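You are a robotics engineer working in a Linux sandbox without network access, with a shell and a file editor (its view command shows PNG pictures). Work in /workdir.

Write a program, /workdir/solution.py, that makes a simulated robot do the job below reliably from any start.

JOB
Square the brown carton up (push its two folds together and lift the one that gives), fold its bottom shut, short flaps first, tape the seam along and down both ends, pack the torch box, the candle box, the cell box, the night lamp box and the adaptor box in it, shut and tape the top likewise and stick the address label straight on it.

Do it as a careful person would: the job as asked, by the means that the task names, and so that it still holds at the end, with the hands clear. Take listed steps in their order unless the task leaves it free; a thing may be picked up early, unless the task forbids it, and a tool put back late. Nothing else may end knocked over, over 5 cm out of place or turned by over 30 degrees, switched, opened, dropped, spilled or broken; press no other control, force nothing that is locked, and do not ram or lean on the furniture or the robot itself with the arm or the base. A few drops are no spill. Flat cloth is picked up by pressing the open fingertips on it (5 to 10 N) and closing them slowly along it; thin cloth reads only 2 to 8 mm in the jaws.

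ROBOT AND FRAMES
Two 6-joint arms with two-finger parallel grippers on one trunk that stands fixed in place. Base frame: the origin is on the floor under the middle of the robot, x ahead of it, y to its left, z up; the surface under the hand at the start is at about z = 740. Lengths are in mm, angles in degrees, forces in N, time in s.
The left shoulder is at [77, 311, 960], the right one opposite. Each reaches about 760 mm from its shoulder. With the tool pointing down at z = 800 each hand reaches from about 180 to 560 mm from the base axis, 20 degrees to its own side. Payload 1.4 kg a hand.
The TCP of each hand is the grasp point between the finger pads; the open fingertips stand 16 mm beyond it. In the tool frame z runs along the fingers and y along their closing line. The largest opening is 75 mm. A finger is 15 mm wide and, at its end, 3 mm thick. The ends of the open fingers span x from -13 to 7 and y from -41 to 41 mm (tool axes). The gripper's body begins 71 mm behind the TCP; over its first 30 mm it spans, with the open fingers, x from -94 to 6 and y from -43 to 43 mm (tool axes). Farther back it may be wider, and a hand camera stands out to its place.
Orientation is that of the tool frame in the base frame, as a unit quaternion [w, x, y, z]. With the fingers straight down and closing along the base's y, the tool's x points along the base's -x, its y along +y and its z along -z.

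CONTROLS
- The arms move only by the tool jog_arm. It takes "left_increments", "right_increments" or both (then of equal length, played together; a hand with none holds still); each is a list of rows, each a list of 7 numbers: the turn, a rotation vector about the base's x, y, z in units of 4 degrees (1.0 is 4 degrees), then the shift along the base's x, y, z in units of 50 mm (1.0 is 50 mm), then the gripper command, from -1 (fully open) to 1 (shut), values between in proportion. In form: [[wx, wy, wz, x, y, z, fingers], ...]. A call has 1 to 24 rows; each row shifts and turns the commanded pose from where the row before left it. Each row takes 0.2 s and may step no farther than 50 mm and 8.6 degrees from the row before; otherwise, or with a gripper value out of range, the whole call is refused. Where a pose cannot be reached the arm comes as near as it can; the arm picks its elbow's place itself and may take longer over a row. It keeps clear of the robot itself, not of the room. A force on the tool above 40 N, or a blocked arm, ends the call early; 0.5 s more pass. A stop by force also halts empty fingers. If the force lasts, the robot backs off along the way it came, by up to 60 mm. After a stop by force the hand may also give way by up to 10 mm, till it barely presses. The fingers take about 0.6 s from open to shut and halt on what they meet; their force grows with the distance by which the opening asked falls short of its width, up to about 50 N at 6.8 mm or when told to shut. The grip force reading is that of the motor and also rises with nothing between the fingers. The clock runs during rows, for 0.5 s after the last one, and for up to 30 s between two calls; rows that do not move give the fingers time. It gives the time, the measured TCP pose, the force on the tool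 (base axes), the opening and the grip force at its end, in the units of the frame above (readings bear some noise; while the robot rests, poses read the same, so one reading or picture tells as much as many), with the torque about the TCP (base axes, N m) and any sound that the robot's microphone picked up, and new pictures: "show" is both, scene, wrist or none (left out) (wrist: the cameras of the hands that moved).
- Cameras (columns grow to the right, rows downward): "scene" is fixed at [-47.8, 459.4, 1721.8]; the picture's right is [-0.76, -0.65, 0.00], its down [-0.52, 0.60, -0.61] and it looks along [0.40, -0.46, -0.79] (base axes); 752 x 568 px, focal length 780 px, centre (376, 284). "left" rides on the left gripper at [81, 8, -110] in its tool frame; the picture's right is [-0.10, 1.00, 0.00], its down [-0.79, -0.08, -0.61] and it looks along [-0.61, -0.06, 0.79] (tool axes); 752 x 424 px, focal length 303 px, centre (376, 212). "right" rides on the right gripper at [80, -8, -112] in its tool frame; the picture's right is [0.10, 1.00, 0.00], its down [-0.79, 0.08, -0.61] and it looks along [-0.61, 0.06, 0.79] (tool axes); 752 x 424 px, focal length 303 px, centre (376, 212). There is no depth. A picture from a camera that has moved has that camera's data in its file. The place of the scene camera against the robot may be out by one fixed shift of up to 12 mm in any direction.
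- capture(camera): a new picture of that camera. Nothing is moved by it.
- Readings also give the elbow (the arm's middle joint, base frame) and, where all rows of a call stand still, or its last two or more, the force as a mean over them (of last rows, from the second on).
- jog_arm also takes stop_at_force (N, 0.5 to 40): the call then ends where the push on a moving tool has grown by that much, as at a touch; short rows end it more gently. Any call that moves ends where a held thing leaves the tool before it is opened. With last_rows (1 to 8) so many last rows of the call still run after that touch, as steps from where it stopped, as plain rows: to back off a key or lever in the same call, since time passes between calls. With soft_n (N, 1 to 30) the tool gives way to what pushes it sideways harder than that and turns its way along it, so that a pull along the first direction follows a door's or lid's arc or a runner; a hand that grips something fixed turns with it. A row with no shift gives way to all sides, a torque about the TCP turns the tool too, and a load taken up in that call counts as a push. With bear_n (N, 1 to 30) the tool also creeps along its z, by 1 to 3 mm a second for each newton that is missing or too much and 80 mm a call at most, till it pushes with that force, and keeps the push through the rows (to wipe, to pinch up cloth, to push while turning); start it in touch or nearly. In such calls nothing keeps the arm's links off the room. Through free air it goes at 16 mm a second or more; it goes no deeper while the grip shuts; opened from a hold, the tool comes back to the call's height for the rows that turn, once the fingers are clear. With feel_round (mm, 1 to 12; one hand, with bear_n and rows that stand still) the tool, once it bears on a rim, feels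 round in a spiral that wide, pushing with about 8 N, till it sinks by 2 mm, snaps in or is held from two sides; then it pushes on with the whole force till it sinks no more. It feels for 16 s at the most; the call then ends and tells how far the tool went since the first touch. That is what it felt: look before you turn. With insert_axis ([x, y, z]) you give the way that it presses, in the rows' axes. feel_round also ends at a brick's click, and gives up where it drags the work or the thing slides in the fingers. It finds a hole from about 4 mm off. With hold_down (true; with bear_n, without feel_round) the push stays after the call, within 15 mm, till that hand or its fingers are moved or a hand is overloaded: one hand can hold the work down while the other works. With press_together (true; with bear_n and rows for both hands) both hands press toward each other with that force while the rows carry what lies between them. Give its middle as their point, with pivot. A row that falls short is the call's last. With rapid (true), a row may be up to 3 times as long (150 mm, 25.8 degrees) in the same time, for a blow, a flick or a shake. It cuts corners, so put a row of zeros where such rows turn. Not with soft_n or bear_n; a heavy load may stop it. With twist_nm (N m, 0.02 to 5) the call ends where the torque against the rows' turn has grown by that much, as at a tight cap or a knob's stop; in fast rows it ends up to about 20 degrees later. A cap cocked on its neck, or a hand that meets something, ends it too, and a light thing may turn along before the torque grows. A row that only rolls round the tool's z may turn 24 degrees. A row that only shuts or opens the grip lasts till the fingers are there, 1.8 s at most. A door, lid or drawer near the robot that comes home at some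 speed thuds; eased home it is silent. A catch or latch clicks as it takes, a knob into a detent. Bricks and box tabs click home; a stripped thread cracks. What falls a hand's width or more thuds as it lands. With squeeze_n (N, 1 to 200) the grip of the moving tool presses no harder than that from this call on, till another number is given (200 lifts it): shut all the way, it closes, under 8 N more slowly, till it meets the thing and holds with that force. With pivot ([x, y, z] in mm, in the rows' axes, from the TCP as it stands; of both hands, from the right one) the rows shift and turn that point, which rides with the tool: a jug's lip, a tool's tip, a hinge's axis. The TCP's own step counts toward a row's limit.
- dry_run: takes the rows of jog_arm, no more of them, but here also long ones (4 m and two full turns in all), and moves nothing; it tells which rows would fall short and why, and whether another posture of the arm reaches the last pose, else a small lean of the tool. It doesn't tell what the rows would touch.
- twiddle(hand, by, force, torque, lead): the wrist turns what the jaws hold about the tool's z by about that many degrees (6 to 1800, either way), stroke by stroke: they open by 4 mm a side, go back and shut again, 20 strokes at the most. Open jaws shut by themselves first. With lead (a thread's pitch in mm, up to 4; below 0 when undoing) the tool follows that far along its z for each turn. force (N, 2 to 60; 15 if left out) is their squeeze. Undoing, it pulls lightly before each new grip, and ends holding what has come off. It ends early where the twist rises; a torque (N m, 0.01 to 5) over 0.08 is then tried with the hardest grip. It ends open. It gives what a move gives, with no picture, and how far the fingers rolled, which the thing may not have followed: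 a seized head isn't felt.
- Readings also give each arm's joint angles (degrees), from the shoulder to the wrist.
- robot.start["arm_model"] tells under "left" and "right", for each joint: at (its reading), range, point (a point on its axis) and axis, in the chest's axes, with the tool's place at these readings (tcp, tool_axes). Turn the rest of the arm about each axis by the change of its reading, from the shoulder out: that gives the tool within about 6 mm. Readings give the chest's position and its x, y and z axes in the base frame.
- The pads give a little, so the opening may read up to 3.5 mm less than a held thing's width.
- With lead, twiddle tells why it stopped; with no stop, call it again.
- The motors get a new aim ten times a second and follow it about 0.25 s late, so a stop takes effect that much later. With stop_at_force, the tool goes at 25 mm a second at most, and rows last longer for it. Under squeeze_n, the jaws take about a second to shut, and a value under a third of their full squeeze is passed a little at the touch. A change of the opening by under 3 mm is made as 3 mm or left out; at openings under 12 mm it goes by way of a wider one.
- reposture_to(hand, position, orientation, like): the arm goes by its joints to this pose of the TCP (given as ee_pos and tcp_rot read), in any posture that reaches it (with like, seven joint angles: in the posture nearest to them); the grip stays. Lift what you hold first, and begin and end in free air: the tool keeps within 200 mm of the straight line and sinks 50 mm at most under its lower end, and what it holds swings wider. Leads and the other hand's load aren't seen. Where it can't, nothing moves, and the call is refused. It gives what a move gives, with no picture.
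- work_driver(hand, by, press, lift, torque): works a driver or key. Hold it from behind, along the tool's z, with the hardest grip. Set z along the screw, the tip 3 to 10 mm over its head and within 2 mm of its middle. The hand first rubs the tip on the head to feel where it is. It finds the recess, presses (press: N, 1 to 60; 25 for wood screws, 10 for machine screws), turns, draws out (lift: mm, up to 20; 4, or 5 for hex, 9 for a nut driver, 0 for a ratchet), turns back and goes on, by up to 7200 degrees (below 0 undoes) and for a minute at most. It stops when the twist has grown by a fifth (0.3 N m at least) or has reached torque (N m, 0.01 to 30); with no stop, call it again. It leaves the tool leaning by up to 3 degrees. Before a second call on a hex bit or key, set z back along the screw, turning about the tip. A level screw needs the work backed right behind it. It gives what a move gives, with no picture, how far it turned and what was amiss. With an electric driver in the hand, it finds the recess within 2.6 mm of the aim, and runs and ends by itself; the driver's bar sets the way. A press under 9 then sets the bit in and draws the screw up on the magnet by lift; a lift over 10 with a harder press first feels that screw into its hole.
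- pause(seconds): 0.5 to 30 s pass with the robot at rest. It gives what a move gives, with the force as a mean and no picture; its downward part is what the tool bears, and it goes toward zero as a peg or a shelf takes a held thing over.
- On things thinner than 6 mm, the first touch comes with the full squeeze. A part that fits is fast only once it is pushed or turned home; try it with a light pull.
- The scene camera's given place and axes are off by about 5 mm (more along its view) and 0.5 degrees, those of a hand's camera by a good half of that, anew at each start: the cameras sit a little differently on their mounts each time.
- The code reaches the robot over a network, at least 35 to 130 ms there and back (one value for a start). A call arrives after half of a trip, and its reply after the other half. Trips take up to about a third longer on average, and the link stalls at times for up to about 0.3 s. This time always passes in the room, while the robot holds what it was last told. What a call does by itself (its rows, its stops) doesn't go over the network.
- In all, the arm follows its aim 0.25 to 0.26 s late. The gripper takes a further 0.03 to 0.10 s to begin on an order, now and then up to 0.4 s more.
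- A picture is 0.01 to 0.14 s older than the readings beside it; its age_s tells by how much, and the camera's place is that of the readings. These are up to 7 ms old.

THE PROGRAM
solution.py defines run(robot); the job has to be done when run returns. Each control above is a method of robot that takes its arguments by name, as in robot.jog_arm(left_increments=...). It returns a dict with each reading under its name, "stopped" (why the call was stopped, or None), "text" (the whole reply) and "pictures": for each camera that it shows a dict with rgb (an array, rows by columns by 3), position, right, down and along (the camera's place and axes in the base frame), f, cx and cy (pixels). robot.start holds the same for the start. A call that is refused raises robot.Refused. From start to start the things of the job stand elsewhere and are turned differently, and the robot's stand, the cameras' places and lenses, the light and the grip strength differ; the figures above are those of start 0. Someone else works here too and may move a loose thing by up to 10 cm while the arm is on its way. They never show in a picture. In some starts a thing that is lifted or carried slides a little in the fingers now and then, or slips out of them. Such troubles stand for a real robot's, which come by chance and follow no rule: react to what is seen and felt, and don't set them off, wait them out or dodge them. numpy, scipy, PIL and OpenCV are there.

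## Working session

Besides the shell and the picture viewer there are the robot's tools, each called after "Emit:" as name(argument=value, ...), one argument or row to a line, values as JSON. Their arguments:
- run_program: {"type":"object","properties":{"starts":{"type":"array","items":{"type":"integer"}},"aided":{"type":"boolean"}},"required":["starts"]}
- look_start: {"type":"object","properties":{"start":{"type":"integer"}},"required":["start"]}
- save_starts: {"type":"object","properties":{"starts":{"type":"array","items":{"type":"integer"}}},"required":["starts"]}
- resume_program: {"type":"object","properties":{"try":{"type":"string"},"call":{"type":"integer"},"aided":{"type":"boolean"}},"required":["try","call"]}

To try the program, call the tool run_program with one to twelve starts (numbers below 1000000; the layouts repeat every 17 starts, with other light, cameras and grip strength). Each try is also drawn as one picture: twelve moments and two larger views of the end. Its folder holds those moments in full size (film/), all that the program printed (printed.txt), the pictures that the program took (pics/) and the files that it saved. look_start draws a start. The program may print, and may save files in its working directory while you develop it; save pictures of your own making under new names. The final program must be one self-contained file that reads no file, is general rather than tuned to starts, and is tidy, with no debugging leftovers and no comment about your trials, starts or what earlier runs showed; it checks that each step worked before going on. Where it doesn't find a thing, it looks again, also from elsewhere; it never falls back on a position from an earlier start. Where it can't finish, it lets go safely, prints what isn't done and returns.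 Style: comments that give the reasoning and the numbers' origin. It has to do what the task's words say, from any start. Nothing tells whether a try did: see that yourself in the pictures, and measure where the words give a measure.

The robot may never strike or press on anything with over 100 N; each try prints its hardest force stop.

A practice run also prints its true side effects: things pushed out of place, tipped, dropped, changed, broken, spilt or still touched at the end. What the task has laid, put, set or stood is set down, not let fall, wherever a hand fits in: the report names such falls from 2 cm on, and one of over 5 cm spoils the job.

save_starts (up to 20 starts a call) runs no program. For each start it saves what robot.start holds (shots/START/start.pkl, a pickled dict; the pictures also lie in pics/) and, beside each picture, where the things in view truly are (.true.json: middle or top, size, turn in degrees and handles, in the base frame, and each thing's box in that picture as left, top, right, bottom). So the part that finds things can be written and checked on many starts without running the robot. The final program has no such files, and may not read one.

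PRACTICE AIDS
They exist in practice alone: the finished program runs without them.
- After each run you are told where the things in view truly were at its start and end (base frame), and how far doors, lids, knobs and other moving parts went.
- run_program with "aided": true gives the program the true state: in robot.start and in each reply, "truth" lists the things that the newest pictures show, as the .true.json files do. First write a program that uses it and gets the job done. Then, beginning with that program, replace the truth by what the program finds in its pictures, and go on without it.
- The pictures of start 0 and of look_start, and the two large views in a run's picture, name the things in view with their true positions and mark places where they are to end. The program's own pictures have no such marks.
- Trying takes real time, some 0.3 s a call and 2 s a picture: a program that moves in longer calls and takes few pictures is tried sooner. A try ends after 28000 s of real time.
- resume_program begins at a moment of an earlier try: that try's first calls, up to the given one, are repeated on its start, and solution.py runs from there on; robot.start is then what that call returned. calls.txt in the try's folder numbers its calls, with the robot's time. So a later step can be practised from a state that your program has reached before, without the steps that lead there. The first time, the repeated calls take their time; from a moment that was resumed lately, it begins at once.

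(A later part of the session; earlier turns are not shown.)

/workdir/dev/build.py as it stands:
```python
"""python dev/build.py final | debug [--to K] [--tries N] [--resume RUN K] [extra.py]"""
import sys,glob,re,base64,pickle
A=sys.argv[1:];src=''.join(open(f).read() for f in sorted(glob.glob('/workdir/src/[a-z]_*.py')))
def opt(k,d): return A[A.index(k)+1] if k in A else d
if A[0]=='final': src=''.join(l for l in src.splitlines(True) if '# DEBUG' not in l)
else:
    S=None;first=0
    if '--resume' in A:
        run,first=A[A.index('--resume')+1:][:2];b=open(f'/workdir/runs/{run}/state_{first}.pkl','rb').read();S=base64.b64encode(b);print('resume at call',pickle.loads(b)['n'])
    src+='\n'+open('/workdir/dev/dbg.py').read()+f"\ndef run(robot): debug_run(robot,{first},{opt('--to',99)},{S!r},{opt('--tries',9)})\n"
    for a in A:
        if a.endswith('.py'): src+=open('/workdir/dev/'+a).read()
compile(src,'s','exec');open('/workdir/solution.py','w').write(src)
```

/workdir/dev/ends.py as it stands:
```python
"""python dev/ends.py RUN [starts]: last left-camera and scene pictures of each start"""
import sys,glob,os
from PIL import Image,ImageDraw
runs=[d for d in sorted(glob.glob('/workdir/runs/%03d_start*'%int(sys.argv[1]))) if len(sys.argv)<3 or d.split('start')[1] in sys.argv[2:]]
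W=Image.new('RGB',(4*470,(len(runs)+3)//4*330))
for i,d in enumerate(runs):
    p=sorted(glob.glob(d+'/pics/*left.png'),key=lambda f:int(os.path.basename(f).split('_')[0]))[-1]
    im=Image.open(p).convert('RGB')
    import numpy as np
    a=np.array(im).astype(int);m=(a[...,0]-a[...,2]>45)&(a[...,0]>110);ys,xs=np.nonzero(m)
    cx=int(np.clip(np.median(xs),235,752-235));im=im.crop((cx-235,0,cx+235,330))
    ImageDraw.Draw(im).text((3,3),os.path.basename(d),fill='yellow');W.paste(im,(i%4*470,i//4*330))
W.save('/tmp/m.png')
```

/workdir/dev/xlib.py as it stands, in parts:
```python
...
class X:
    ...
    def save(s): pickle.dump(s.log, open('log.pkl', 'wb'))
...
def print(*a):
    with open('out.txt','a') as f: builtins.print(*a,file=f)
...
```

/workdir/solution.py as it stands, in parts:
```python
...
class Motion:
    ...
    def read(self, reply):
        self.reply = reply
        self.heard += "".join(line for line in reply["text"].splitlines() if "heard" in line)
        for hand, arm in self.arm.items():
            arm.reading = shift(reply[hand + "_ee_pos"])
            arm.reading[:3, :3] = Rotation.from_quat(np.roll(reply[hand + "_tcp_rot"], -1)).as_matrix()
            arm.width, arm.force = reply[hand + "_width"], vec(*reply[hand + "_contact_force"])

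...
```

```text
truly, at the start (base frame, mm): brown carton middle [377.0, -77.0, 742.0], turned -84.0 degrees; torch box middle [500.0, 255.0, 759.0], turned 158.0 degrees; brown carton inside top [333.0, -81.0, 818.0], turned -84.0 degrees; candle box middle [376.0, 134.0, 755.0], turned 164.0 degrees; cell box middle [605.0, 89.0, 752.0], turned -116.0 degrees; night lamp box middle [671.0, 215.0, 760.0], turned -164.0 degrees; adaptor box middle [597.0, -139.0, 760.0], turned -12.0 degrees; address label middle [677.0, -294.0, 815.0], turned -78.0 degrees; brown carton back bottom flap middle [303.0, -234.0, 751.0], turned to 0.0 degrees (shut 90.0, open 0.0); brown carton back wall middle [392.0, -226.0, 751.0], turned to 178.0 degrees (shut 90.0, open 0.0); brown carton right bottom flap middle [311.0, -269.0, 744.0], turned to -0.0 degrees (shut 90.0, open 0.0); brown carton right wall middle [395.0, -261.0, 744.0], turned to 2.0 degrees (shut 90.0, open 0.0); brown carton front bottom flap middle [289.0, -85.0, 742.0], turned to 0.0 degrees (shut 90.0, open 0.0); brown carton back top flap middle [480.0, -217.0, 751.0], turned to 0.0 degrees (shut 90.0, open 0.0); brown carton left bottom flap middle [289.0, -50.0, 748.0], turned to 0.0 degrees (shut 90.0, open 0.0); brown carton right top flap middle [480.0, -253.0, 744.0], turned to -0.0 degrees (shut 90.0, open 0.0)
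truly, at the end (base frame, mm): brown carton middle [413.0, -16.0, 792.0], turned 152.0 degrees; address label middle [449.0, 58.0, 845.0], turned -118.0 degrees; leaking battery middle [425.0, 430.0, 771.0], turned -90.0 degrees; lantern hood middle [505.0, 580.0, 874.0], turned -90.0 degrees; brown carton right top flap middle [383.0, 89.0, 838.0], turned to 91.5 degrees (shut 90.0, open 0.0); brown carton back top flap middle [462.0, 89.0, 843.0], turned to 90.3 degrees (shut 90.0, open 0.0); brown carton right wall middle [348.0, 106.0, 792.0], turned to 87.5 degrees (shut 90.0, open 0.0); lantern globe middle [505.0, 580.0, 834.0], turned -90.0 degrees; reflector middle [505.0, 580.0, 820.0], turned -90.0 degrees; lamp unit middle [505.0, 580.0, 821.0], turned -90.0 degrees; brown carton back wall middle [480.0, 122.0, 792.0], turned to 92.5 degrees (shut 90.0, open 0.0); screw collar middle [505.0, 580.0, 797.0], turned -90.0 degrees; brown carton front top flap middle [431.0, 18.0, 843.0], turned to 90.2 degrees (shut 90.0, open 0.0); scrap tray middle [575.0, 415.0, 755.0], turned -93.0 degrees; red tape gun middle [548.0, -461.0, 769.0], turned -3.0 degrees; lantern base middle [505.0, 580.0, 766.0], turned -90.0 degrees
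truly, parts that move: brown carton back bottom flap turns from 90 (shut) to 0 (open) degrees: 0 at the start, -8.4 to 90.4 on the way, 90 at the end; brown carton back wall turns from 90 (shut) to 0 (open) degrees: 178 at the start, 45 to 178 on the way, 92.5 at the end; brown carton right bottom flap turns from 90 (shut) to 0 (open) degrees: -0 at the start, -0.1 to 152.8 on the way, 89.7 at the end; brown carton right wall turns from 90 (shut) to 0 (open) degrees: 2 at the start, 2 to 135 on the way, 87.5 at the end; brown carton front bottom flap turns from 90 (shut) to 0 (open) degrees: 0 at the start, -3.6 to 90.4 on the way, 90 at the end; brown carton back top flap turns from 90 (shut) to 0 (open) degrees: 0 at the start, -0.2 to 90.4 on the way, 90.3 at the end; brown carton left bottom flap turns from 90 (shut) to 0 (open) degrees: 0 at the start, 0 to 149.3 on the way, 89.7 at the end; brown carton right top flap turns from 90 (shut) to 0 (open) degrees: -0 at the start, -0 to 153.1 on the way, 91.5 at the end

start 267: the program ran to its end; ended at 1137 s after 788 calls; force stops 0; side effects: none; picture: runs/088_start267/film.png
truly, at the start (base frame, mm): brown carton middle [410.0, 35.0, 742.0], turned -90.0 degrees; torch box middle [343.0, 399.0, 759.0], turned 116.0 degrees; brown carton inside top [365.0, 35.0, 818.0], turned -90.0 degrees; candle box middle [605.0, 250.0, 755.0], turned -42.0 degrees; cell box middle [471.0, 354.0, 752.0], turned -162.0 degrees; night lamp box middle [302.0, 205.0, 760.0], turned -101.0 degrees; adaptor box middle [663.0, 0.0, 760.0], turned -79.0 degrees; address label middle [630.0, -210.0, 815.0], turned -90.0 degrees; brown carton left bottom flap middle [325.0, 70.0, 748.0], turned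 to 0.0 degrees (shut 90.0, open 0.0); red tape gun middle [439.0, -351.0, 769.0], turned 2.0 degrees; brown carton left wall middle [410.0, 70.0, 748.0], turned to 2.0 degrees (shut 90.0, open 0.0); brown carton front bottom flap middle [321.0, 35.0, 742.0], turned to 0.0 degrees (shut 90.0, open 0.0); brown carton left top flap middle [495.0, 70.0, 748.0], turned to 0.0 degrees (shut 90.0, open 0.0); leaking battery middle [375.0, 530.0, 771.0], turned -90.0 degrees; brown carton right bottom flap middle [325.0, -150.0, 744.0], turned to -0.0 degrees (shut 90.0, open 0.0); brown carton front top flap middle [499.0, 35.0, 742.0], turned to 0.0 degrees (shut 90.0, open 0.0)
truly, at the end (base frame, mm): brown carton middle [472.0, 135.0, 792.0], turned -26.0 degrees; address label middle [440.0, 63.0, 845.0], turned -116.0 degrees; red tape gun middle [437.0, -350.0, 769.0], turned 2.0 degrees; brown carton left top flap middle [375.0, 99.0, 838.0], turned to 91.2 degrees (shut 90.0, open 0.0); brown carton front top flap middle [455.0, 101.0, 843.0], turned to 90.2 degrees (shut 90.0, open 0.0); leaking battery middle [375.0, 530.0, 771.0], turned -90.0 degrees; brown carton left wall middle [340.0, 115.0, 792.0], turned to 87.4 degrees (shut 90.0, open 0.0); brown carton back top flap middle [426.0, 29.0, 843.0], turned to 90.2 degrees (shut 90.0, open 0.0); lantern hood middle [455.0, 680.0, 874.0], turned -90.0 degrees; scrap tray middle [525.0, 515.0, 755.0], turned -93.0 degrees; brown carton right top flap middle [506.0, 31.0, 839.0], turned to 89.9 degrees (shut 90.0, open 0.0); lantern globe middle [455.0, 680.0, 834.0], turned -90.0 degrees
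truly, parts that move: brown carton left bottom flap turns from 90 (shut) to 0 (open) degrees: 0 at the start, 0 to 145.1 on the way, 89.7 at the end; brown carton left wall turns from 90 (shut) to 0 (open) degrees: 2 at the start, 2 to 95.2 on the way, 87.4 at the end; brown carton front bottom flap turns from 90 (shut) to 0 (open) degrees: 0 at the start, -2.2 to 90.4 on the way, 90 at the end; brown carton left top flap turns from 90 (shut) to 0 (open) degrees: 0 at the start, 0 to 151.1 on the way, 91.2 at the end; brown carton right bottom flap turns from 90 (shut) to 0 (open) degrees: -0 at the start, -0.8 to 151.4 on the way, 89.7 at the end; brown carton front top flap turns from 90 (shut) to 0 (open) degrees: 0 at the start, -0.4 to 90.4 on the way, 90.2 at the end; brown carton right wall turns from 90 (shut) to 0 (open) degrees: 2 at the start, 2 to 135 on the way, 87.4 at the end; brown carton back bottom flap turns from 90 (shut) to 0 (open) degrees: 0 at the start, -11.1 to 90.4 on the way, 90 at the end

start 269: the program ran to its end; ended at 1229 s after 842 calls; force stops 0; side effects: none; picture: runs/088_start269/film.png
truly, at the start (base frame, mm): brown carton middle [402.0, -146.0, 742.0], turned -76.0 degrees; torch box middle [368.0, 253.0, 759.0], turned -65.0 degrees; brown carton inside top [359.0, -157.0, 818.0], turned -76.0 degrees; candle box middle [340.0, 99.0, 755.0], turned -108.0 degrees; cell box middle [467.0, 59.0, 752.0], turned 74.0 degrees; night lamp box middle [583.0, 125.0, 760.0], turned -64.0 degrees; adaptor box middle [621.0, -159.0, 760.0], turned 144.0 degrees; address label middle [704.0, -354.0, 815.0], turned -98.0 degrees; brown carton front bottom flap middle [316.0, -168.0, 742.0], turned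 to 0.0 degrees (shut 90.0, open 0.0); brown carton left bottom flap middle [311.0, -133.0, 748.0], turned to 0.0 degrees (shut 90.0, open 0.0); brown carton back bottom flap middle [352.0, -313.0, 751.0], turned to 0.0 degrees (shut 90.0, open 0.0); leaking battery middle [425.0, 380.0, 771.0], turned -90.0 degrees; brown carton left wall middle [393.0, -112.0, 748.0], turned to 2.0 degrees (shut 90.0, open 0.0); brown carton back wall middle [438.0, -292.0, 751.0], turned to 178.0 degrees (shut 90.0, open 0.0); brown carton right bottom flap middle [364.0, -346.0, 744.0], turned to -0.0 degrees (shut 90.0, open 0.0); lantern hood middle [505.0, 530.0, 874.0], turned -90.0 degrees
truly, at the end (base frame, mm): brown carton middle [398.0, -29.0, 792.0], turned 147.0 degrees; address label middle [436.0, 42.0, 845.0], turned -123.0 degrees; lantern hood middle [505.0, 530.0, 874.0], turned -90.0 degrees; leaking battery middle [425.0, 380.0, 771.0], turned -90.0 degrees; lantern globe middle [505.0, 530.0, 834.0], turned -90.0 degrees; brown carton right top flap middle [376.0, 78.0, 838.0], turned to 92.2 degrees (shut 90.0, open 0.0); reflector middle [505.0, 530.0, 820.0], turned -90.0 degrees; lamp unit middle [505.0, 530.0, 821.0], turned -90.0 degrees; screw collar middle [505.0, 530.0, 797.0], turned -90.0 degrees; brown carton right wall middle [343.0, 98.0, 792.0], turned to 88.0 degrees (shut 90.0, open 0.0); brown carton back top flap middle [456.0, 71.0, 843.0], turned to 90.3 degrees (shut 90.0, open 0.0); brown carton back wall middle [476.0, 104.0, 792.0], turned to 92.0 degrees (shut 90.0, open 0.0); red tape gun middle [491.0, -530.0, 769.0], turned 0.0 degrees; lantern base middle [505.0, 530.0, 766.0], turned -90.0 degrees; scrap tray middle [575.0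, 365.0, 755.0], turned -93.0 degrees; brown carton front top flap middle [418.0, 4.0, 843.0], turned to 90.3 degrees (shut 90.0, open 0.0)
truly, parts that move: brown carton front bottom flap turns from 90 (shut) to 0 (open) degrees: 0 at the start, -1.8 to 90.3 on the way, 90 at the end; brown carton left bottom flap turns from 90 (shut) to 0 (open) degrees: 0 at the start, 0 to 149.1 on the way, 89.7 at the end; brown carton back bottom flap turns from 90 (shut) to 0 (open) degrees: 0 at the start, -6.5 to 90.3 on the way, 90 at the end; brown carton left wall turns from 90 (shut) to 0 (open) degrees: 2 at the start, 2 to 134.7 on the way, 88 at the end; brown carton back wall turns from 90 (shut) to 0 (open) degrees: 178 at the start, 45.1 to 178 on the way, 92 at the end; brown carton right bottom flap turns from 90 (shut) to 0 (open) degrees: -0 at the start, -0.3 to 149.6 on the way, 89.7 at the end; brown carton right wall turns from 90 (shut) to 0 (open) degrees: 2 at the start, 2 to 134.9 on the way, 88 at the end; brown carton front top flap turns from 90 (shut) to 0 (open) degrees: 0 at the start, -6.8 to 90.4 on the way, 90.3 at the end

start 270: the program ran to its end; ended at 1430 s after 915 calls; force stops 0; side effects: none; picture: runs/088_start270/film.png
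truly, at the start (base frame, mm): brown carton middle [377.0, -132.0, 742.0], turned -66.0 degrees; torch box middle [413.0, 134.0, 759.0], turned -179.0 degrees; brown carton inside top [336.0, -150.0, 818.0], turned -66.0 degrees; candle box middle [378.0, 43.0, 755.0], turned -175.0 degrees; cell box middle [525.0, 52.0, 752.0], turned -87.0 degrees; night lamp box middle [578.0, 183.0, 760.0], turned -48.0 degrees; adaptor box middle [612.0, -37.0, 760.0], turned -125.0 degrees; address label middle [650.0, -359.0, 815.0], turned -83.0 degrees; brown carton back bottom flap middle [358.0, -305.0, 751.0], turned to 0.0 degrees (shut 90.0, open 0.0); brown carton front bottom flap middle [296.0, -168.0, 742.0], turned to 0.0 degrees (shut 90.0, open 0.0); brown carton left bottom flap middle [285.0, -135.0, 748.0], turned to 0.0 degrees (shut 90.0, open 0.0); brown carton back wall middle [439.0, -268.0, 751.0], turned to 178.0 degrees (shut 90.0, open 0.0); brown carton right bottom flap middle [376.0, -335.0, 744.0], turned to -0.0 degrees (shut 90.0, open 0.0); brown carton left wall middle [363.0, -100.0, 748.0], turned to 2.0 degrees (shut 90.0, open 0.0); brown carton left top flap middle [440.0, -65.0, 748.0], turned to 0.0 degrees (shut 90.0, open 0.0); brown carton right wall middle [454.0, -300.0, 744.0], turned to 2.0 degrees (shut 90.0, open 0.0)
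truly, at the end (base frame, mm): brown carton middle [403.0, -9.0, 792.0], turned 157.0 degrees; address label middle [430.0, 67.0, 845.0], turned -111.0 degrees; lantern hood middle [455.0, 530.0, 874.0], turned -90.0 degrees; leaking battery middle [375.0, 380.0, 771.0], turned -90.0 degrees; lantern globe middle [455.0, 530.0, 834.0], turned -90.0 degrees; reflector middle [455.0, 530.0, 820.0], turned -90.0 degrees; lamp unit middle [455.0, 530.0, 821.0], turned -90.0 degrees; brown carton right top flap middle [363.0, 93.0, 839.0], turned to 90.8 degrees (shut 90.0, open 0.0); brown carton back top flap middle [442.0, 100.0, 843.0], turned to 90.3 degrees (shut 90.0, open 0.0); screw collar middle [455.0, 530.0, 797.0], turned -90.0 degrees; brown carton right wall middle [327.0, 106.0, 792.0], turned to 87.4 degrees (shut 90.0, open 0.0); brown carton back wall middle [457.0, 135.0, 792.0], turned to 92.6 degrees (shut 90.0, open 0.0); scrap tray middle [525.0, 365.0, 755.0], turned -93.0 degrees; lantern base middle [455.0, 530.0, 766.0], turned -90.0 degrees; brown carton front top flap middle [418.0, 26.0, 843.0], turned to 90.3 degrees (shut 90.0, open 0.0); brown carton left top flap middle [498.0, 33.0, 839.0], turned to 90.0 degrees (shut 90.0, open 0.0)
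truly, parts that move: brown carton back bottom flap turns from 90 (shut) to 0 (open) degrees: 0 at the start, -7.7 to 90.4 on the way, 90 at the end; brown carton front bottom flap turns from 90 (shut) to 0 (open) degrees: 0 at the start, -5.8 to 90.3 on the way, 90 at the end; brown carton left bottom flap turns from 90 (shut) to 0 (open) degrees: 0 at the start, 0 to 147.6 on the way, 89.7 at the end; brown carton back wall turns from 90 (shut) to 0 (open) degrees: 178 at the start, 45.2 to 178 on the way, 92.6 at the end; brown carton right bottom flap turns from 90 (shut) to 0 (open) degrees: -0 at the start, -0.1 to 147.4 on the way, 89.7 at the end; brown carton left wall turns from 90 (shut) to 0 (open) degrees: 2 at the start, 2 to 134.8 on the way, 87.4 at the end; brown carton left top flap turns from 90 (shut) to 0 (open) degrees: 0 at the start, -4.2 to 101 on the way, 90 at the end; brown carton right wall turns from 90 (shut) to 0 (open) degrees: 2 at the start, 2 to 134.8 on the way, 87.4 at the end

start 271: the program ran to its end; ended at 1535 s after 973 calls; force stops 0; side effects: none; picture: runs/088_start271/film.png
truly, at the start (base frame, mm): brown carton middle [510.0, -115.0, 742.0], turned -90.0 degrees; torch box middle [398.0, 259.0, 759.0], turned 34.0 degrees; brown carton inside top [465.0, -115.0, 818.0], turned -90.0 degrees; candle box middle [586.0, 135.0, 755.0], turned -74.0 degrees; cell box middle [710.0, 148.0, 752.0], turned -31.0 degrees; night lamp box middle [556.0, 259.0, 760.0], turned 3.0 degrees; adaptor box middle [691.0, -37.0, 760.0], turned -101.0 degrees; address label middle [730.0, -360.0, 815.0], turned -90.0 degrees; leaking battery middle [475.0, 380.0, 771.0], turned -90.0 degrees; lantern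 hood middle [555.0, 530.0, 874.0], turned -90.0 degrees; lantern globe middle [555.0, 530.0, 834.0], turned -90.0 degrees; reflector middle [555.0, 530.0, 820.0], turned -90.0 degrees; lamp unit middle [555.0, 530.0, 821.0], turned -90.0 degrees; screw collar middle [555.0, 530.0, 797.0], turned -90.0 degrees; brown carton right bottom flap middle [425.0, -300.0, 744.0], turned to -0.0 degrees (shut 90.0, open 0.0); lantern base middle [555.0, 530.0, 766.0], turned -90.0 degrees
truly, at the end (base frame, mm): brown carton middle [470.0, 193.0, 792.0], turned -25.0 degrees; address label middle [440.0, 130.0, 845.0], turned -117.0 degrees; brown carton left top flap middle [374.0, 155.0, 839.0], turned to 90.1 degrees (shut 90.0, open 0.0); brown carton front top flap middle [453.0, 159.0, 843.0], turned to 90.3 degrees (shut 90.0, open 0.0); brown carton left wall middle [338.0, 170.0, 792.0], turned to 87.6 degrees (shut 90.0, open 0.0); leaking battery middle [475.0, 380.0, 771.0], turned -90.0 degrees; brown carton back top flap middle [426.0, 86.0, 843.0], turned to 90.3 degrees (shut 90.0, open 0.0); lantern hood middle [555.0, 530.0, 874.0], turned -90.0 degrees; lantern globe middle [555.0, 530.0, 834.0], turned -90.0 degrees; brown carton right top flap middle [506.0, 90.0, 839.0], turned to 90.0 degrees (shut 90.0, open 0.0); reflector middle [555.0, 530.0, 820.0], turned -90.0 degrees; lamp unit middle [555.0, 530.0, 821.0], turned -90.0 degrees; screw collar middle [555.0, 530.0, 797.0], turned -90.0 degrees; red tape gun middle [540.0, -499.0, 769.0], turned 3.0 degrees; brown carton back wall middle [410.0, 52.0, 792.0], turned to 92.4 degrees (shut 90.0, open 0.0)
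truly, parts that move: brown carton right bottom flap turns from 90 (shut) to 0 (open) degrees: -0 at the start, -0.1 to 145.9 on the way, 89.7 at the end; brown carton back bottom flap turns from 90 (shut) to 0 (open) degrees: 0 at the start, -6.5 to 90.4 on the way, 90 at the end; brown carton back wall turns from 90 (shut) to 0 (open) degrees: 178 at the start, 45 to 178 on the way, 92.4 at the end; brown carton front bottom flap turns from 90 (shut) to 0 (open) degrees: 0 at the start, -1.9 to 90.4 on the way, 90 at the end; brown carton left bottom flap turns from 90 (shut) to 0 (open) degrees: 0 at the start, 0 to 151.8 on the way, 89.7 at the end; brown carton left wall turns from 90 (shut) to 0 (open) degrees: 2 at the start, 2 to 104.5 on the way, 87.6 at the end; brown carton left top flap turns from 90 (shut) to 0 (open) degrees: 0 at the start, -2.2 to 149.4 on the way, 90.1 at the end; brown carton front top flap turns from 90 (shut) to 0 (open) degrees: 0 at the start, -14.5 to 90.4 on the way, 90.3 at the end

start 273: the program ran to its end; ended at 1327 s after 867 calls; force stops 0; side effects: none; picture: runs/088_start273/film.png
truly, at the start (base frame, mm): brown carton middle [285.0, -4.0, 742.0], turned -91.0 degrees; torch box middle [236.0, 354.0, 759.0], turned -23.0 degrees; brown carton inside top [241.0, -3.0, 818.0], turned -91.0 degrees; candle box middle [294.0, 196.0, 755.0], turned -8.0 degrees; cell box middle [460.0, 220.0, 752.0], turned -161.0 degrees; night lamp box middle [463.0, 332.0, 760.0], turned -158.0 degrees; adaptor box middle [513.0, 43.0, 760.0], turned 20.0 degrees; address label middle [503.0, -177.0, 815.0], turned -105.0 degrees; brown carton left wall middle [286.0, 31.0, 748.0], turned to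 2.0 degrees (shut 90.0, open 0.0); brown carton front bottom flap middle [196.0, -3.0, 742.0], turned to 0.0 degrees (shut 90.0, open 0.0); brown carton left bottom flap middle [201.0, 32.0, 748.0], turned to 0.0 degrees (shut 90.0, open 0.0); brown carton left top flap middle [371.0, 30.0, 748.0], turned to 0.0 degrees (shut 90.0, open 0.0); brown carton front top flap middle [374.0, -5.0, 742.0], turned to 0.0 degrees (shut 90.0, open 0.0); brown carton back wall middle [283.0, -154.0, 751.0], turned to 178.0 degrees (shut 90.0, open 0.0); brown carton back bottom flap middle [194.0, -153.0, 751.0], turned to 0.0 degrees (shut 90.0, open 0.0); brown carton back top flap middle [372.0, -155.0, 751.0], turned to 0.0 degrees (shut 90.0, open 0.0)
truly, at the end (base frame, mm): brown carton middle [404.0, 1.0, 792.0], turned 152.0 degrees; address label middle [434.0, 71.0, 845.0], turned -115.0 degrees; red tape gun middle [351.0, -391.0, 769.0], turned 5.0 degrees; brown carton right top flap middle [372.0, 106.0, 838.0], turned to 92.2 degrees (shut 90.0, open 0.0); brown carton back top flap middle [452.0, 107.0, 843.0], turned to 90.2 degrees (shut 90.0, open 0.0); brown carton right wall middle [338.0, 123.0, 792.0], turned to 87.5 degrees (shut 90.0, open 0.0); leaking battery middle [275.0, 530.0, 771.0], turned -90.0 degrees; brown carton back wall middle [470.0, 141.0, 792.0], turned to 92.5 degrees (shut 90.0, open 0.0); scrap tray middle [425.0, 515.0, 755.0], turned -93.0 degrees; lantern hood middle [355.0, 680.0, 874.0], turned -90.0 degrees; label feeder middle [529.0, -184.0, 777.0], turned -105.0 degrees; brown carton front top flap middle [422.0, 35.0, 843.0], turned to 90.3 degrees (shut 90.0, open 0.0); lantern globe middle [355.0, 680.0, 834.0],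 turned -90.0 degrees; reflector middle [355.0, 680.0, 820.0], turned -90.0 degrees; brown carton left top flap middle [502.0, 36.0, 839.0], turned to 89.9 degrees (shut 90.0, open 0.0); lamp unit middle [355.0, 680.0, 821.0], turned -90.0 degrees
truly, parts that move: brown carton left wall turns from 90 (shut) to 0 (open) degrees: 2 at the start, 2 to 99.4 on the way, 87.5 at the end; brown carton front bottom flap turns from 90 (shut) to 0 (open) degrees: 0 at the start, -0.1 to 90.3 on the way, 90 at the end; brown carton left bottom flap turns from 90 (shut) to 0 (open) degrees: 0 at the start, 0 to 149.7 on the way, 89.9 at the end; brown carton left top flap turns from 90 (shut) to 0 (open) degrees: 0 at the start, -2.3 to 106.9 on the way, 89.9 at the end; brown carton front top flap turns from 90 (shut) to 0 (open) degrees: 0 at the start, -7.6 to 90.3 on the way, 90.3 at the end; brown carton back wall turns from 90 (shut) to 0 (open) degrees: 178 at the start, 45 to 178 on the way, 92.5 at the end; brown carton back bottom flap turns from 90 (shut) to 0 (open) degrees: 0 at the start, -14.3 to 90.4 on the way, 90 at the end; brown carton back top flap turns from 90 (shut) to 0 (open) degrees: 0 at the start, -4.9 to 90.4 on the way, 90.2 at the end
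```

```bash
cd /workdir; for d in runs/088_start*; do echo "## ${d##*start} $(tail -1 $d/out.txt | cut -c1-40)"; awk '/^==/{st=$2} /TROUBLE/{sub(/!! TROUBLE /,""); sub(/; the commanded.*/,""); sub(/stopped in row [0-9]* /,""); print "  "NR" "st": "substr($0,1,70)}' $d/out.txt; done; python dev/ends.py 88; python -c "
from PIL import Image
im=Image.open('/tmp/m.png'); im.resize((1410,742)).save('/tmp/m.png')"
```

```text
## 255 END all done
## 256 END all done
## 259 END all done
  68 0: the lower layer could not be pinned
  149 0: (right hand): the held thing left the tool
## 261 END all done
## 262 END all done
  69 0: (right hand): the held thing left the tool
  84 0: (right hand): the held thing left the tool
  220 3: the tape has a gap
## 263 END all done
  246 9: the cell box has been moved
## 265 END all done
## 267 END all done
## 269 END all done
  295 11: the adaptor box has been moved
## 270 END all done
  46 0: (left hand): the held thing left the tool
  89 0: (right hand): the held thing left the tool
  264 7: (left hand): the held thing left the tool
  291 8: the candle box has been moved
## 271 END all done
## 273 END all done
```

View /tmp/m.png

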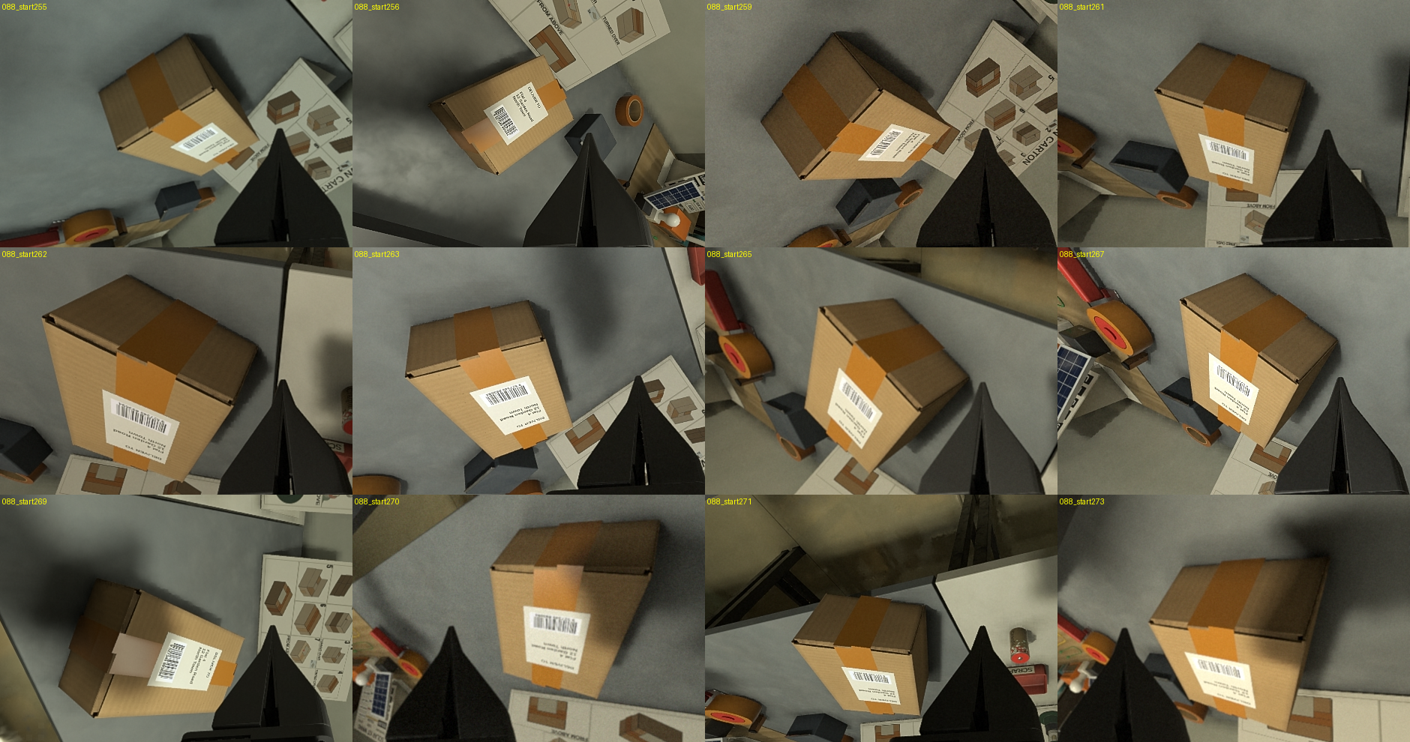

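```bash
cd /workdir; sed -n 196,262p runs/088_start262/out.txt | grep -v "view\|why" | cut -c1-110
```

```text
    (104, 18, 75) [104.8   1.9  17. ] 0.0 
    (104, 12.0, 72) [93.   2.2  9.8] 0.1 snap, rip
    (80, 12.0, 72) [83.1  0.1 10.3] -0.1 rip
    (60, 12.0, 72) [59.7 -0.5 10.1] -0.2 
   #372 
  truth tilt None
  plan hold the carton [-20.   55.   35.8   0.   45.  -21.6] risk 0.08
    (20, 12.0, 62) [16.7 -1.6 10.9] -0.3 rip
    (-25, 12.0, 55) [-22.5  -2.1  10.7] -0.6 rip, rip
    (-60, 12.0, 55) [-57.8  -1.5  10.8] -0.4 
    (-85, 12.0, 50) [-85.5   0.3  11. ] -0.0 rip
    (-103, 12.0, 45) [-102.9   -0.4   11.1] -0.4 rip
   #383 
  truth tilt None
    (-137.5, -22, 45) [-136.1   -2.8  -22.1] -0.5 
    (-137.5, -20, 45) [-136.9   -1.   -21.9] -0.2 
    (-125.5, -20, 45) [-120.4   -1.9  -16.7] 0.1 rip
    (-125.5, -35, 45) [-120.2    1.   -25.5] 0.8 
    (-125.5, -50, 45) [-120.7    2.9  -40.2] 1.2 rip
   #389 
    (-150.5, -45, 56) [-151.     2.8  -45.6] 0.4 
    (-160.5, 20, 75) [-160.5    3.1   22.4] 0.7 
    (-160.5, 60, 75) [-160.1    4.2   62.6] 0.7 snap
    (-160.5, 100, 75) [-161.9    4.3  103.2] 1.0 
!! TROUBLE the tape has a gap
   #397 
   see #414 carton 0.96 [422. -18. 863.] -37.3 c 87.7 [90. 87. 90. 87.]
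   see #417 gun 0.94 [ 397. -393.  769.] -101.0
   see #420 gun 0.90 [ 396. -393.  769.] -100.9
   see #426 carton 0.96 [422. -17. 863.] -37.4 c 87.6 [90. 87. 90. 87.]
  held gun [-0.1 -0.1  2.7] [-0.3  1.9 -0.5] 6.3
   see #430 gun 0.72 [ 556. -113. 1215.] -67.4
   see #430 gun 0.73 [ 554. -116. 1215.] -48.7
    (150.5, 0, 85) [149.6   0.6   3.8] 0.3 
  plan hold the carton [-70.    0.    0.   -2.5  31.3   0. ] risk 0.01
   see #435 carton 0.95 [420. -14. 866.] -37.4 c 88.4 [90. 87. 90. 88.]
  hold [-98.    1.6  -6.1]
   #440 
    (137.5, -47, 85) [137.7  -1.2 -45.9] -0.1 
    (121.5, -47, 85) [120.6  -1.3 -52.9] -0.4 
    (121.5, -26, 85) [120.6  -2.2 -35.2] -0.7 rip
    (121.5, -5, 85) [121.   -1.5 -14.3] -0.8 rip
    (104, 18, 75) [106.4   4.1  16.8] 0.3 
    (104, 12.0, 72) [92.7  2.   9. ] -0.1 rip
    (80, 12.0, 72) [80.8 -0.8  9.4] -0.2 rip
    (60, 12.0, 72) [60.3  0.3  9.4] -0.2 rip
   #449 
  truth tilt None
  plan hold the carton [-20.   55.   33.1   0.   45.  -15.6] risk 0.08
    (20, 12.0, 62) [18.2  1.7  9.7] 0.1 rip
    (-25, 12.0, 55) [-25.6  -0.5  10.1] -0.1 rip
    (-60, 12.0, 55) [-57.3  -0.5   9.9] -0.2 rip
    (-85, 12.0, 50) [-85.6   1.   10.2] 0.1 rip
    (-103, 12.0, 45) [-102.1    1.2   10.3] 0.0 rip
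   #460 
  truth tilt None
    (-137.5, -22, 45) [-134.9    0.7  -23.4] 0.0 
    (-137.5, -20, 45) [-138.1   -1.3  -24.3] -0.4 
    (-125.5, -20, 45) [-120.3   -5.1  -17. ] -0.4 rip
    (-125.5, -35, 45) [-120.5    0.1  -24.8] 0.7 
    (-125.5, -50, 45) [-120.6    2.6  -37.8] 1.3 rip
   #466 
    (-150.5, -45, 56) [-152.4    4.2  -40.8] 0.9 
```

```bash
cd /workdir; export OMP_NUM_THREADS=1 OPENBLAS_NUM_THREADS=1; python dev/build.py final; grep -c '.\{121,\}' solution.py; grep -n "DEBUG\|peek\|explain\|pickle\|truth\|judge(" solution.py | head -3; python - <<'E'
import re,dis,builtins,types
s=open('/workdir/solution.py').read(); print('blank runs',[s[:m.start()].count('\n') for m in re.finditer(r'\n\n\n\n',s)])
ns={}; exec(compile(s,'solution','exec'),ns)
def walk(c):
    for i in dis.get_instructions(c):
        if i.opname=='LOAD_GLOBAL' and i.argval not in ns and not hasattr(builtins,i.argval): print('undefined',i.argval,c.co_name)
    for k in c.co_consts:
        if isinstance(k,types.CodeType): walk(k)
walk(compile(s,'solution','exec'))
E
cp solution.py dev/final_089.py; md5sum solution.py
```

```text
0
blank runs []
0b65219a40fb41142b712dced507299b  solution.py
```

Emit:
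run_program(
  starts=[274,275,277,279,281,283,284,285,288,289,290,293],
)

```text
start 274: the program ran to its end; ended at 1162 s after 768 calls; force stops 0; side effects: none; picture: runs/089_start274/film.png
truly, at the start (base frame, mm): brown carton middle [425.0, -13.0, 742.0], turned -89.0 degrees; torch box middle [395.0, 249.0, 759.0], turned -177.0 degrees; brown carton inside top [380.0, -14.0, 818.0], turned -89.0 degrees; candle box middle [575.0, 169.0, 755.0], turned -67.0 degrees; cell box middle [408.0, 336.0, 752.0], turned 20.0 degrees; night lamp box middle [394.0, 169.0, 760.0], turned -74.0 degrees; adaptor box middle [639.0, -28.0, 760.0], turned -106.0 degrees; address label middle [654.0, -234.0, 815.0], turned -108.0 degrees; red tape gun middle [427.0, -345.0, 769.0], turned 6.0 degrees; brown carton left bottom flap middle [339.0, 21.0, 748.0], turned to 0.0 degrees (shut 90.0, open 0.0); brown carton left wall middle [424.0, 22.0, 748.0], turned to 2.0 degrees (shut 90.0, open 0.0); leaking battery middle [375.0, 480.0, 771.0], turned -90.0 degrees; brown carton front bottom flap middle [336.0, -14.0, 742.0], turned to 0.0 degrees (shut 90.0, open 0.0); brown carton left top flap middle [509.0, 23.0, 748.0], turned to 0.0 degrees (shut 90.0, open 0.0); brown carton right bottom flap middle [342.0, -199.0, 744.0], turned to -0.0 degrees (shut 90.0, open 0.0); brown carton right wall middle [427.0, -199.0, 744.0], turned to 2.0 degrees (shut 90.0, open 0.0)
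truly, at the end (base frame, mm): brown carton middle [471.0, 141.0, 792.0], turned -27.0 degrees; address label middle [437.0, 74.0, 845.0], turned -118.0 degrees; brown carton left top flap middle [373.0, 107.0, 837.0], turned to 92.5 degrees (shut 90.0, open 0.0); red tape gun middle [438.0, -349.0, 769.0], turned 7.0 degrees; leaking battery middle [375.0, 480.0, 771.0], turned -90.0 degrees; brown carton front top flap middle [453.0, 108.0, 843.0], turned to 90.3 degrees (shut 90.0, open 0.0); brown carton left wall middle [339.0, 123.0, 792.0], turned to 87.5 degrees (shut 90.0, open 0.0); lantern hood middle [455.0, 630.0, 874.0], turned -90.0 degrees; brown carton back top flap middle [423.0, 36.0, 843.0], turned to 90.3 degrees (shut 90.0, open 0.0); lantern globe middle [455.0, 630.0, 834.0], turned -90.0 degrees; scrap tray middle [525.0, 465.0, 755.0], turned -93.0 degrees; reflector middle [455.0, 630.0, 820.0], turned -90.0 degrees; lamp unit middle [455.0, 630.0, 821.0], turned -90.0 degrees; screw collar middle [455.0, 630.0, 797.0], turned -90.0 degrees; brown carton right top flap middle [503.0, 37.0, 839.0], turned to 90.0 degrees (shut 90.0, open 0.0)
truly, parts that move: brown carton left bottom flap turns from 90 (shut) to 0 (open) degrees: 0 at the start, 0 to 146.9 on the way, 89.7 at the end; brown carton left wall turns from 90 (shut) to 0 (open) degrees: 2 at the start, 2 to 94.7 on the way, 87.5 at the end; brown carton front bottom flap turns from 90 (shut) to 0 (open) degrees: 0 at the start, -3.7 to 90.3 on the way, 90 at the end; brown carton left top flap turns from 90 (shut) to 0 (open) degrees: 0 at the start, 0 to 153.3 on the way, 92.5 at the end; brown carton right bottom flap turns from 90 (shut) to 0 (open) degrees: -0 at the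 start, -0.1 to 153.2 on the way, 89.7 at the end; brown carton right wall turns from 90 (shut) to 0 (open) degrees: 2 at the start, 2 to 135 on the way, 87.5 at the end; brown carton back bottom flap turns from 90 (shut) to 0 (open) degrees: 0 at the start, -11.5 to 90.4 on the way, 90 at the end; brown carton back wall turns from 90 (shut) to 0 (open) degrees: 178 at the start, 45 to 178 on the way, 92.5 at the end

start 275: the program ran to its end; ended at 1185 s after 790 calls; force stops 0; side effects: none; picture: runs/089_start275/film.png
truly, at the start (base frame, mm): brown carton middle [467.0, -10.0, 742.0], turned -82.0 degrees; torch box middle [336.0, 298.0, 759.0], turned 4.0 degrees; brown carton inside top [423.0, -16.0, 818.0], turned -82.0 degrees; candle box middle [330.0, 175.0, 755.0], turned -66.0 degrees; cell box middle [512.0, 279.0, 752.0], turned -51.0 degrees; night lamp box middle [647.0, 275.0, 760.0], turned 104.0 degrees; adaptor box middle [643.0, 174.0, 760.0], turned 120.0 degrees; address label middle [659.0, -273.0, 815.0], turned -104.0 degrees; brown carton front bottom flap middle [379.0, -23.0, 742.0], turned to 0.0 degrees (shut 90.0, open 0.0); brown carton back bottom flap middle [401.0, -171.0, 751.0], turned to 0.0 degrees (shut 90.0, open 0.0); brown carton left bottom flap middle [378.0, 12.0, 748.0], turned to 0.0 degrees (shut 90.0, open 0.0); brown carton right bottom flap middle [410.0, -205.0, 744.0], turned to -0.0 degrees (shut 90.0, open 0.0); brown carton back wall middle [489.0, -158.0, 751.0], turned to 178.0 degrees (shut 90.0, open 0.0); brown carton left wall middle [462.0, 25.0, 748.0], turned to 2.0 degrees (shut 90.0, open 0.0); brown carton right wall middle [494.0, -193.0, 744.0], turned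 to 2.0 degrees (shut 90.0, open 0.0); leaking battery middle [375.0, 480.0, 771.0], turned -90.0 degrees
truly, at the end (base frame, mm): brown carton middle [471.0, 147.0, 792.0], turned -28.0 degrees; address label middle [437.0, 81.0, 845.0], turned -117.0 degrees; brown carton left top flap middle [374.0, 113.0, 838.0], turned to 92.2 degrees (shut 90.0, open 0.0); leaking battery middle [375.0, 480.0, 771.0], turned -90.0 degrees; red tape gun middle [428.0, -438.0, 769.0], turned 13.0 degrees; brown carton front top flap middle [453.0, 113.0, 843.0], turned to 90.3 degrees (shut 90.0, open 0.0); brown carton left wall middle [339.0, 129.0, 792.0], turned to 87.4 degrees (shut 90.0, open 0.0); lantern hood middle [455.0, 630.0, 874.0], turned -90.0 degrees; brown carton back top flap middle [423.0, 42.0, 843.0], turned to 90.3 degrees (shut 90.0, open 0.0); lantern globe middle [455.0, 630.0, 834.0], turned -90.0 degrees; scrap tray middle [525.0, 465.0, 755.0], turned -93.0 degrees; reflector middle [455.0, 630.0, 820.0], turned -90.0 degrees; lamp unit middle [455.0, 630.0, 821.0], turned -90.0 degrees; brown carton right top flap middle [503.0, 41.0, 839.0], turned to 90.0 degrees (shut 90.0, open 0.0); screw collar middle [455.0, 630.0, 797.0], turned -90.0 degrees
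truly, parts that move: brown carton front bottom flap turns from 90 (shut) to 0 (open) degrees: 0 at the start, -4.5 to 90.3 on the way, 90 at the end; brown carton back bottom flap turns from 90 (shut) to 0 (open) degrees: 0 at the start, -4.4 to 90.3 on the way, 90 at the end; brown carton left bottom flap turns from 90 (shut) to 0 (open) degrees: 0 at the start, 0 to 150 on the way, 89.7 at the end; brown carton right bottom flap turns from 90 (shut) to 0 (open) degrees: -0 at the start, -0.1 to 148.6 on the way, 89.7 at the end; brown carton back wall turns from 90 (shut) to 0 (open) degrees: 178 at the start, 46.7 to 178 on the way, 92.6 at the end; brown carton left wall turns from 90 (shut) to 0 (open) degrees: 2 at the start, 2 to 89.7 on the way, 87.4 at the end; brown carton right wall turns from 90 (shut) to 0 (open) degrees: 2 at the start, 2 to 133.3 on the way, 87.4 at the end; brown carton back top flap turns from 90 (shut) to 0 (open) degrees: 0 at the start, -15.6 to 90.4 on the way, 90.3 at the end

start 277: the program ran to its end; ended at 1189 s after 770 calls; force stops 0; side effects: none; picture: runs/089_start277/film.png
truly, at the start (base frame, mm): brown carton middle [410.0, 35.0, 742.0], turned -90.0 degrees; torch box middle [402.0, 399.0, 759.0], turned -8.0 degrees; brown carton inside top [365.0, 35.0, 818.0], turned -90.0 degrees; candle box middle [284.0, 288.0, 755.0], turned 93.0 degrees; cell box middle [648.0, 256.0, 752.0], turned -21.0 degrees; night lamp box middle [490.0, 240.0, 760.0], turned -4.0 degrees; adaptor box middle [606.0, 55.0, 760.0], turned -100.0 degrees; address label middle [630.0, -210.0, 815.0], turned -90.0 degrees; brown carton back bottom flap middle [321.0, -115.0, 751.0], turned to 0.0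 degrees (shut 90.0, open 0.0); brown carton front bottom flap middle [321.0, 35.0, 742.0], turned to 0.0 degrees (shut 90.0, open 0.0); brown carton left wall middle [410.0, 70.0, 748.0], turned to 2.0 degrees (shut 90.0, open 0.0); brown carton left bottom flap middle [325.0, 70.0, 748.0], turned to 0.0 degrees (shut 90.0, open 0.0); brown carton back wall middle [410.0, -115.0, 751.0], turned to 178.0 degrees (shut 90.0, open 0.0); brown carton left top flap middle [495.0, 70.0, 748.0], turned to 0.0 degrees (shut 90.0, open 0.0); brown carton front top flap middle [499.0, 35.0, 742.0], turned to 0.0 degrees (shut 90.0, open 0.0); brown carton back top flap middle [499.0, -115.0, 751.0], turned to 0.0 degrees (shut 90.0, open 0.0)
truly, at the end (base frame, mm): brown carton middle [471.0, 136.0, 792.0], turned -26.0 degrees; address label middle [439.0, 66.0, 845.0], turned -115.0 degrees; brown carton left top flap middle [373.0, 99.0, 837.0], turned to 92.6 degrees (shut 90.0, open 0.0); red tape gun middle [439.0, -350.0, 769.0], turned 2.0 degrees; brown carton front top flap middle [455.0, 102.0, 843.0], turned to 90.3 degrees (shut 90.0, open 0.0); brown carton left wall middle [339.0, 115.0, 792.0], turned to 88.6 degrees (shut 90.0, open 0.0); leaking battery middle [375.0, 530.0, 771.0], turned -90.0 degrees; brown carton back top flap middle [424.0, 31.0, 843.0], turned to 90.3 degrees (shut 90.0, open 0.0); lantern hood middle [455.0, 680.0, 874.0], turned -90.0 degrees; brown carton right top flap middle [505.0, 33.0, 839.0], turned to 90.0 degrees (shut 90.0, open 0.0); scrap tray middle [525.0, 515.0, 755.0], turned -93.0 degrees
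truly, parts that move: brown carton back bottom flap turns from 90 (shut) to 0 (open) degrees: 0 at the start, -13.9 to 90.3 on the way, 90 at the end; brown carton front bottom flap turns from 90 (shut) to 0 (open) degrees: 0 at the start, -1.5 to 90.5 on the way, 90 at the end; brown carton left wall turns from 90 (shut) to 0 (open) degrees: 2 at the start, 2 to 97.4 on the way, 88.6 at the end; brown carton left bottom flap turns from 90 (shut) to 0 (open) degrees: 0 at the start, 0 to 142.8 on the way, 89.7 at the end; brown carton back wall turns from 90 (shut) to 0 (open) degrees: 178 at the start, 45.2 to 178 on the way, 91.4 at the end; brown carton left top flap turns from 90 (shut) to 0 (open) degrees: 0 at the start, 0 to 153.4 on the way, 92.6 at the end; brown carton front top flap turns from 90 (shut) to 0 (open) degrees: 0 at the start, -3.5 to 90.8 on the way, 90.3 at the end; brown carton back top flap turns from 90 (shut) to 0 (open) degrees: 0 at the start, -3.8 to 90.3 on the way, 90.3 at the end

start 279: the program ran to its end; ended at 1464 s after 914 calls; force stops 0; side effects: none; picture: runs/089_start279/film.png
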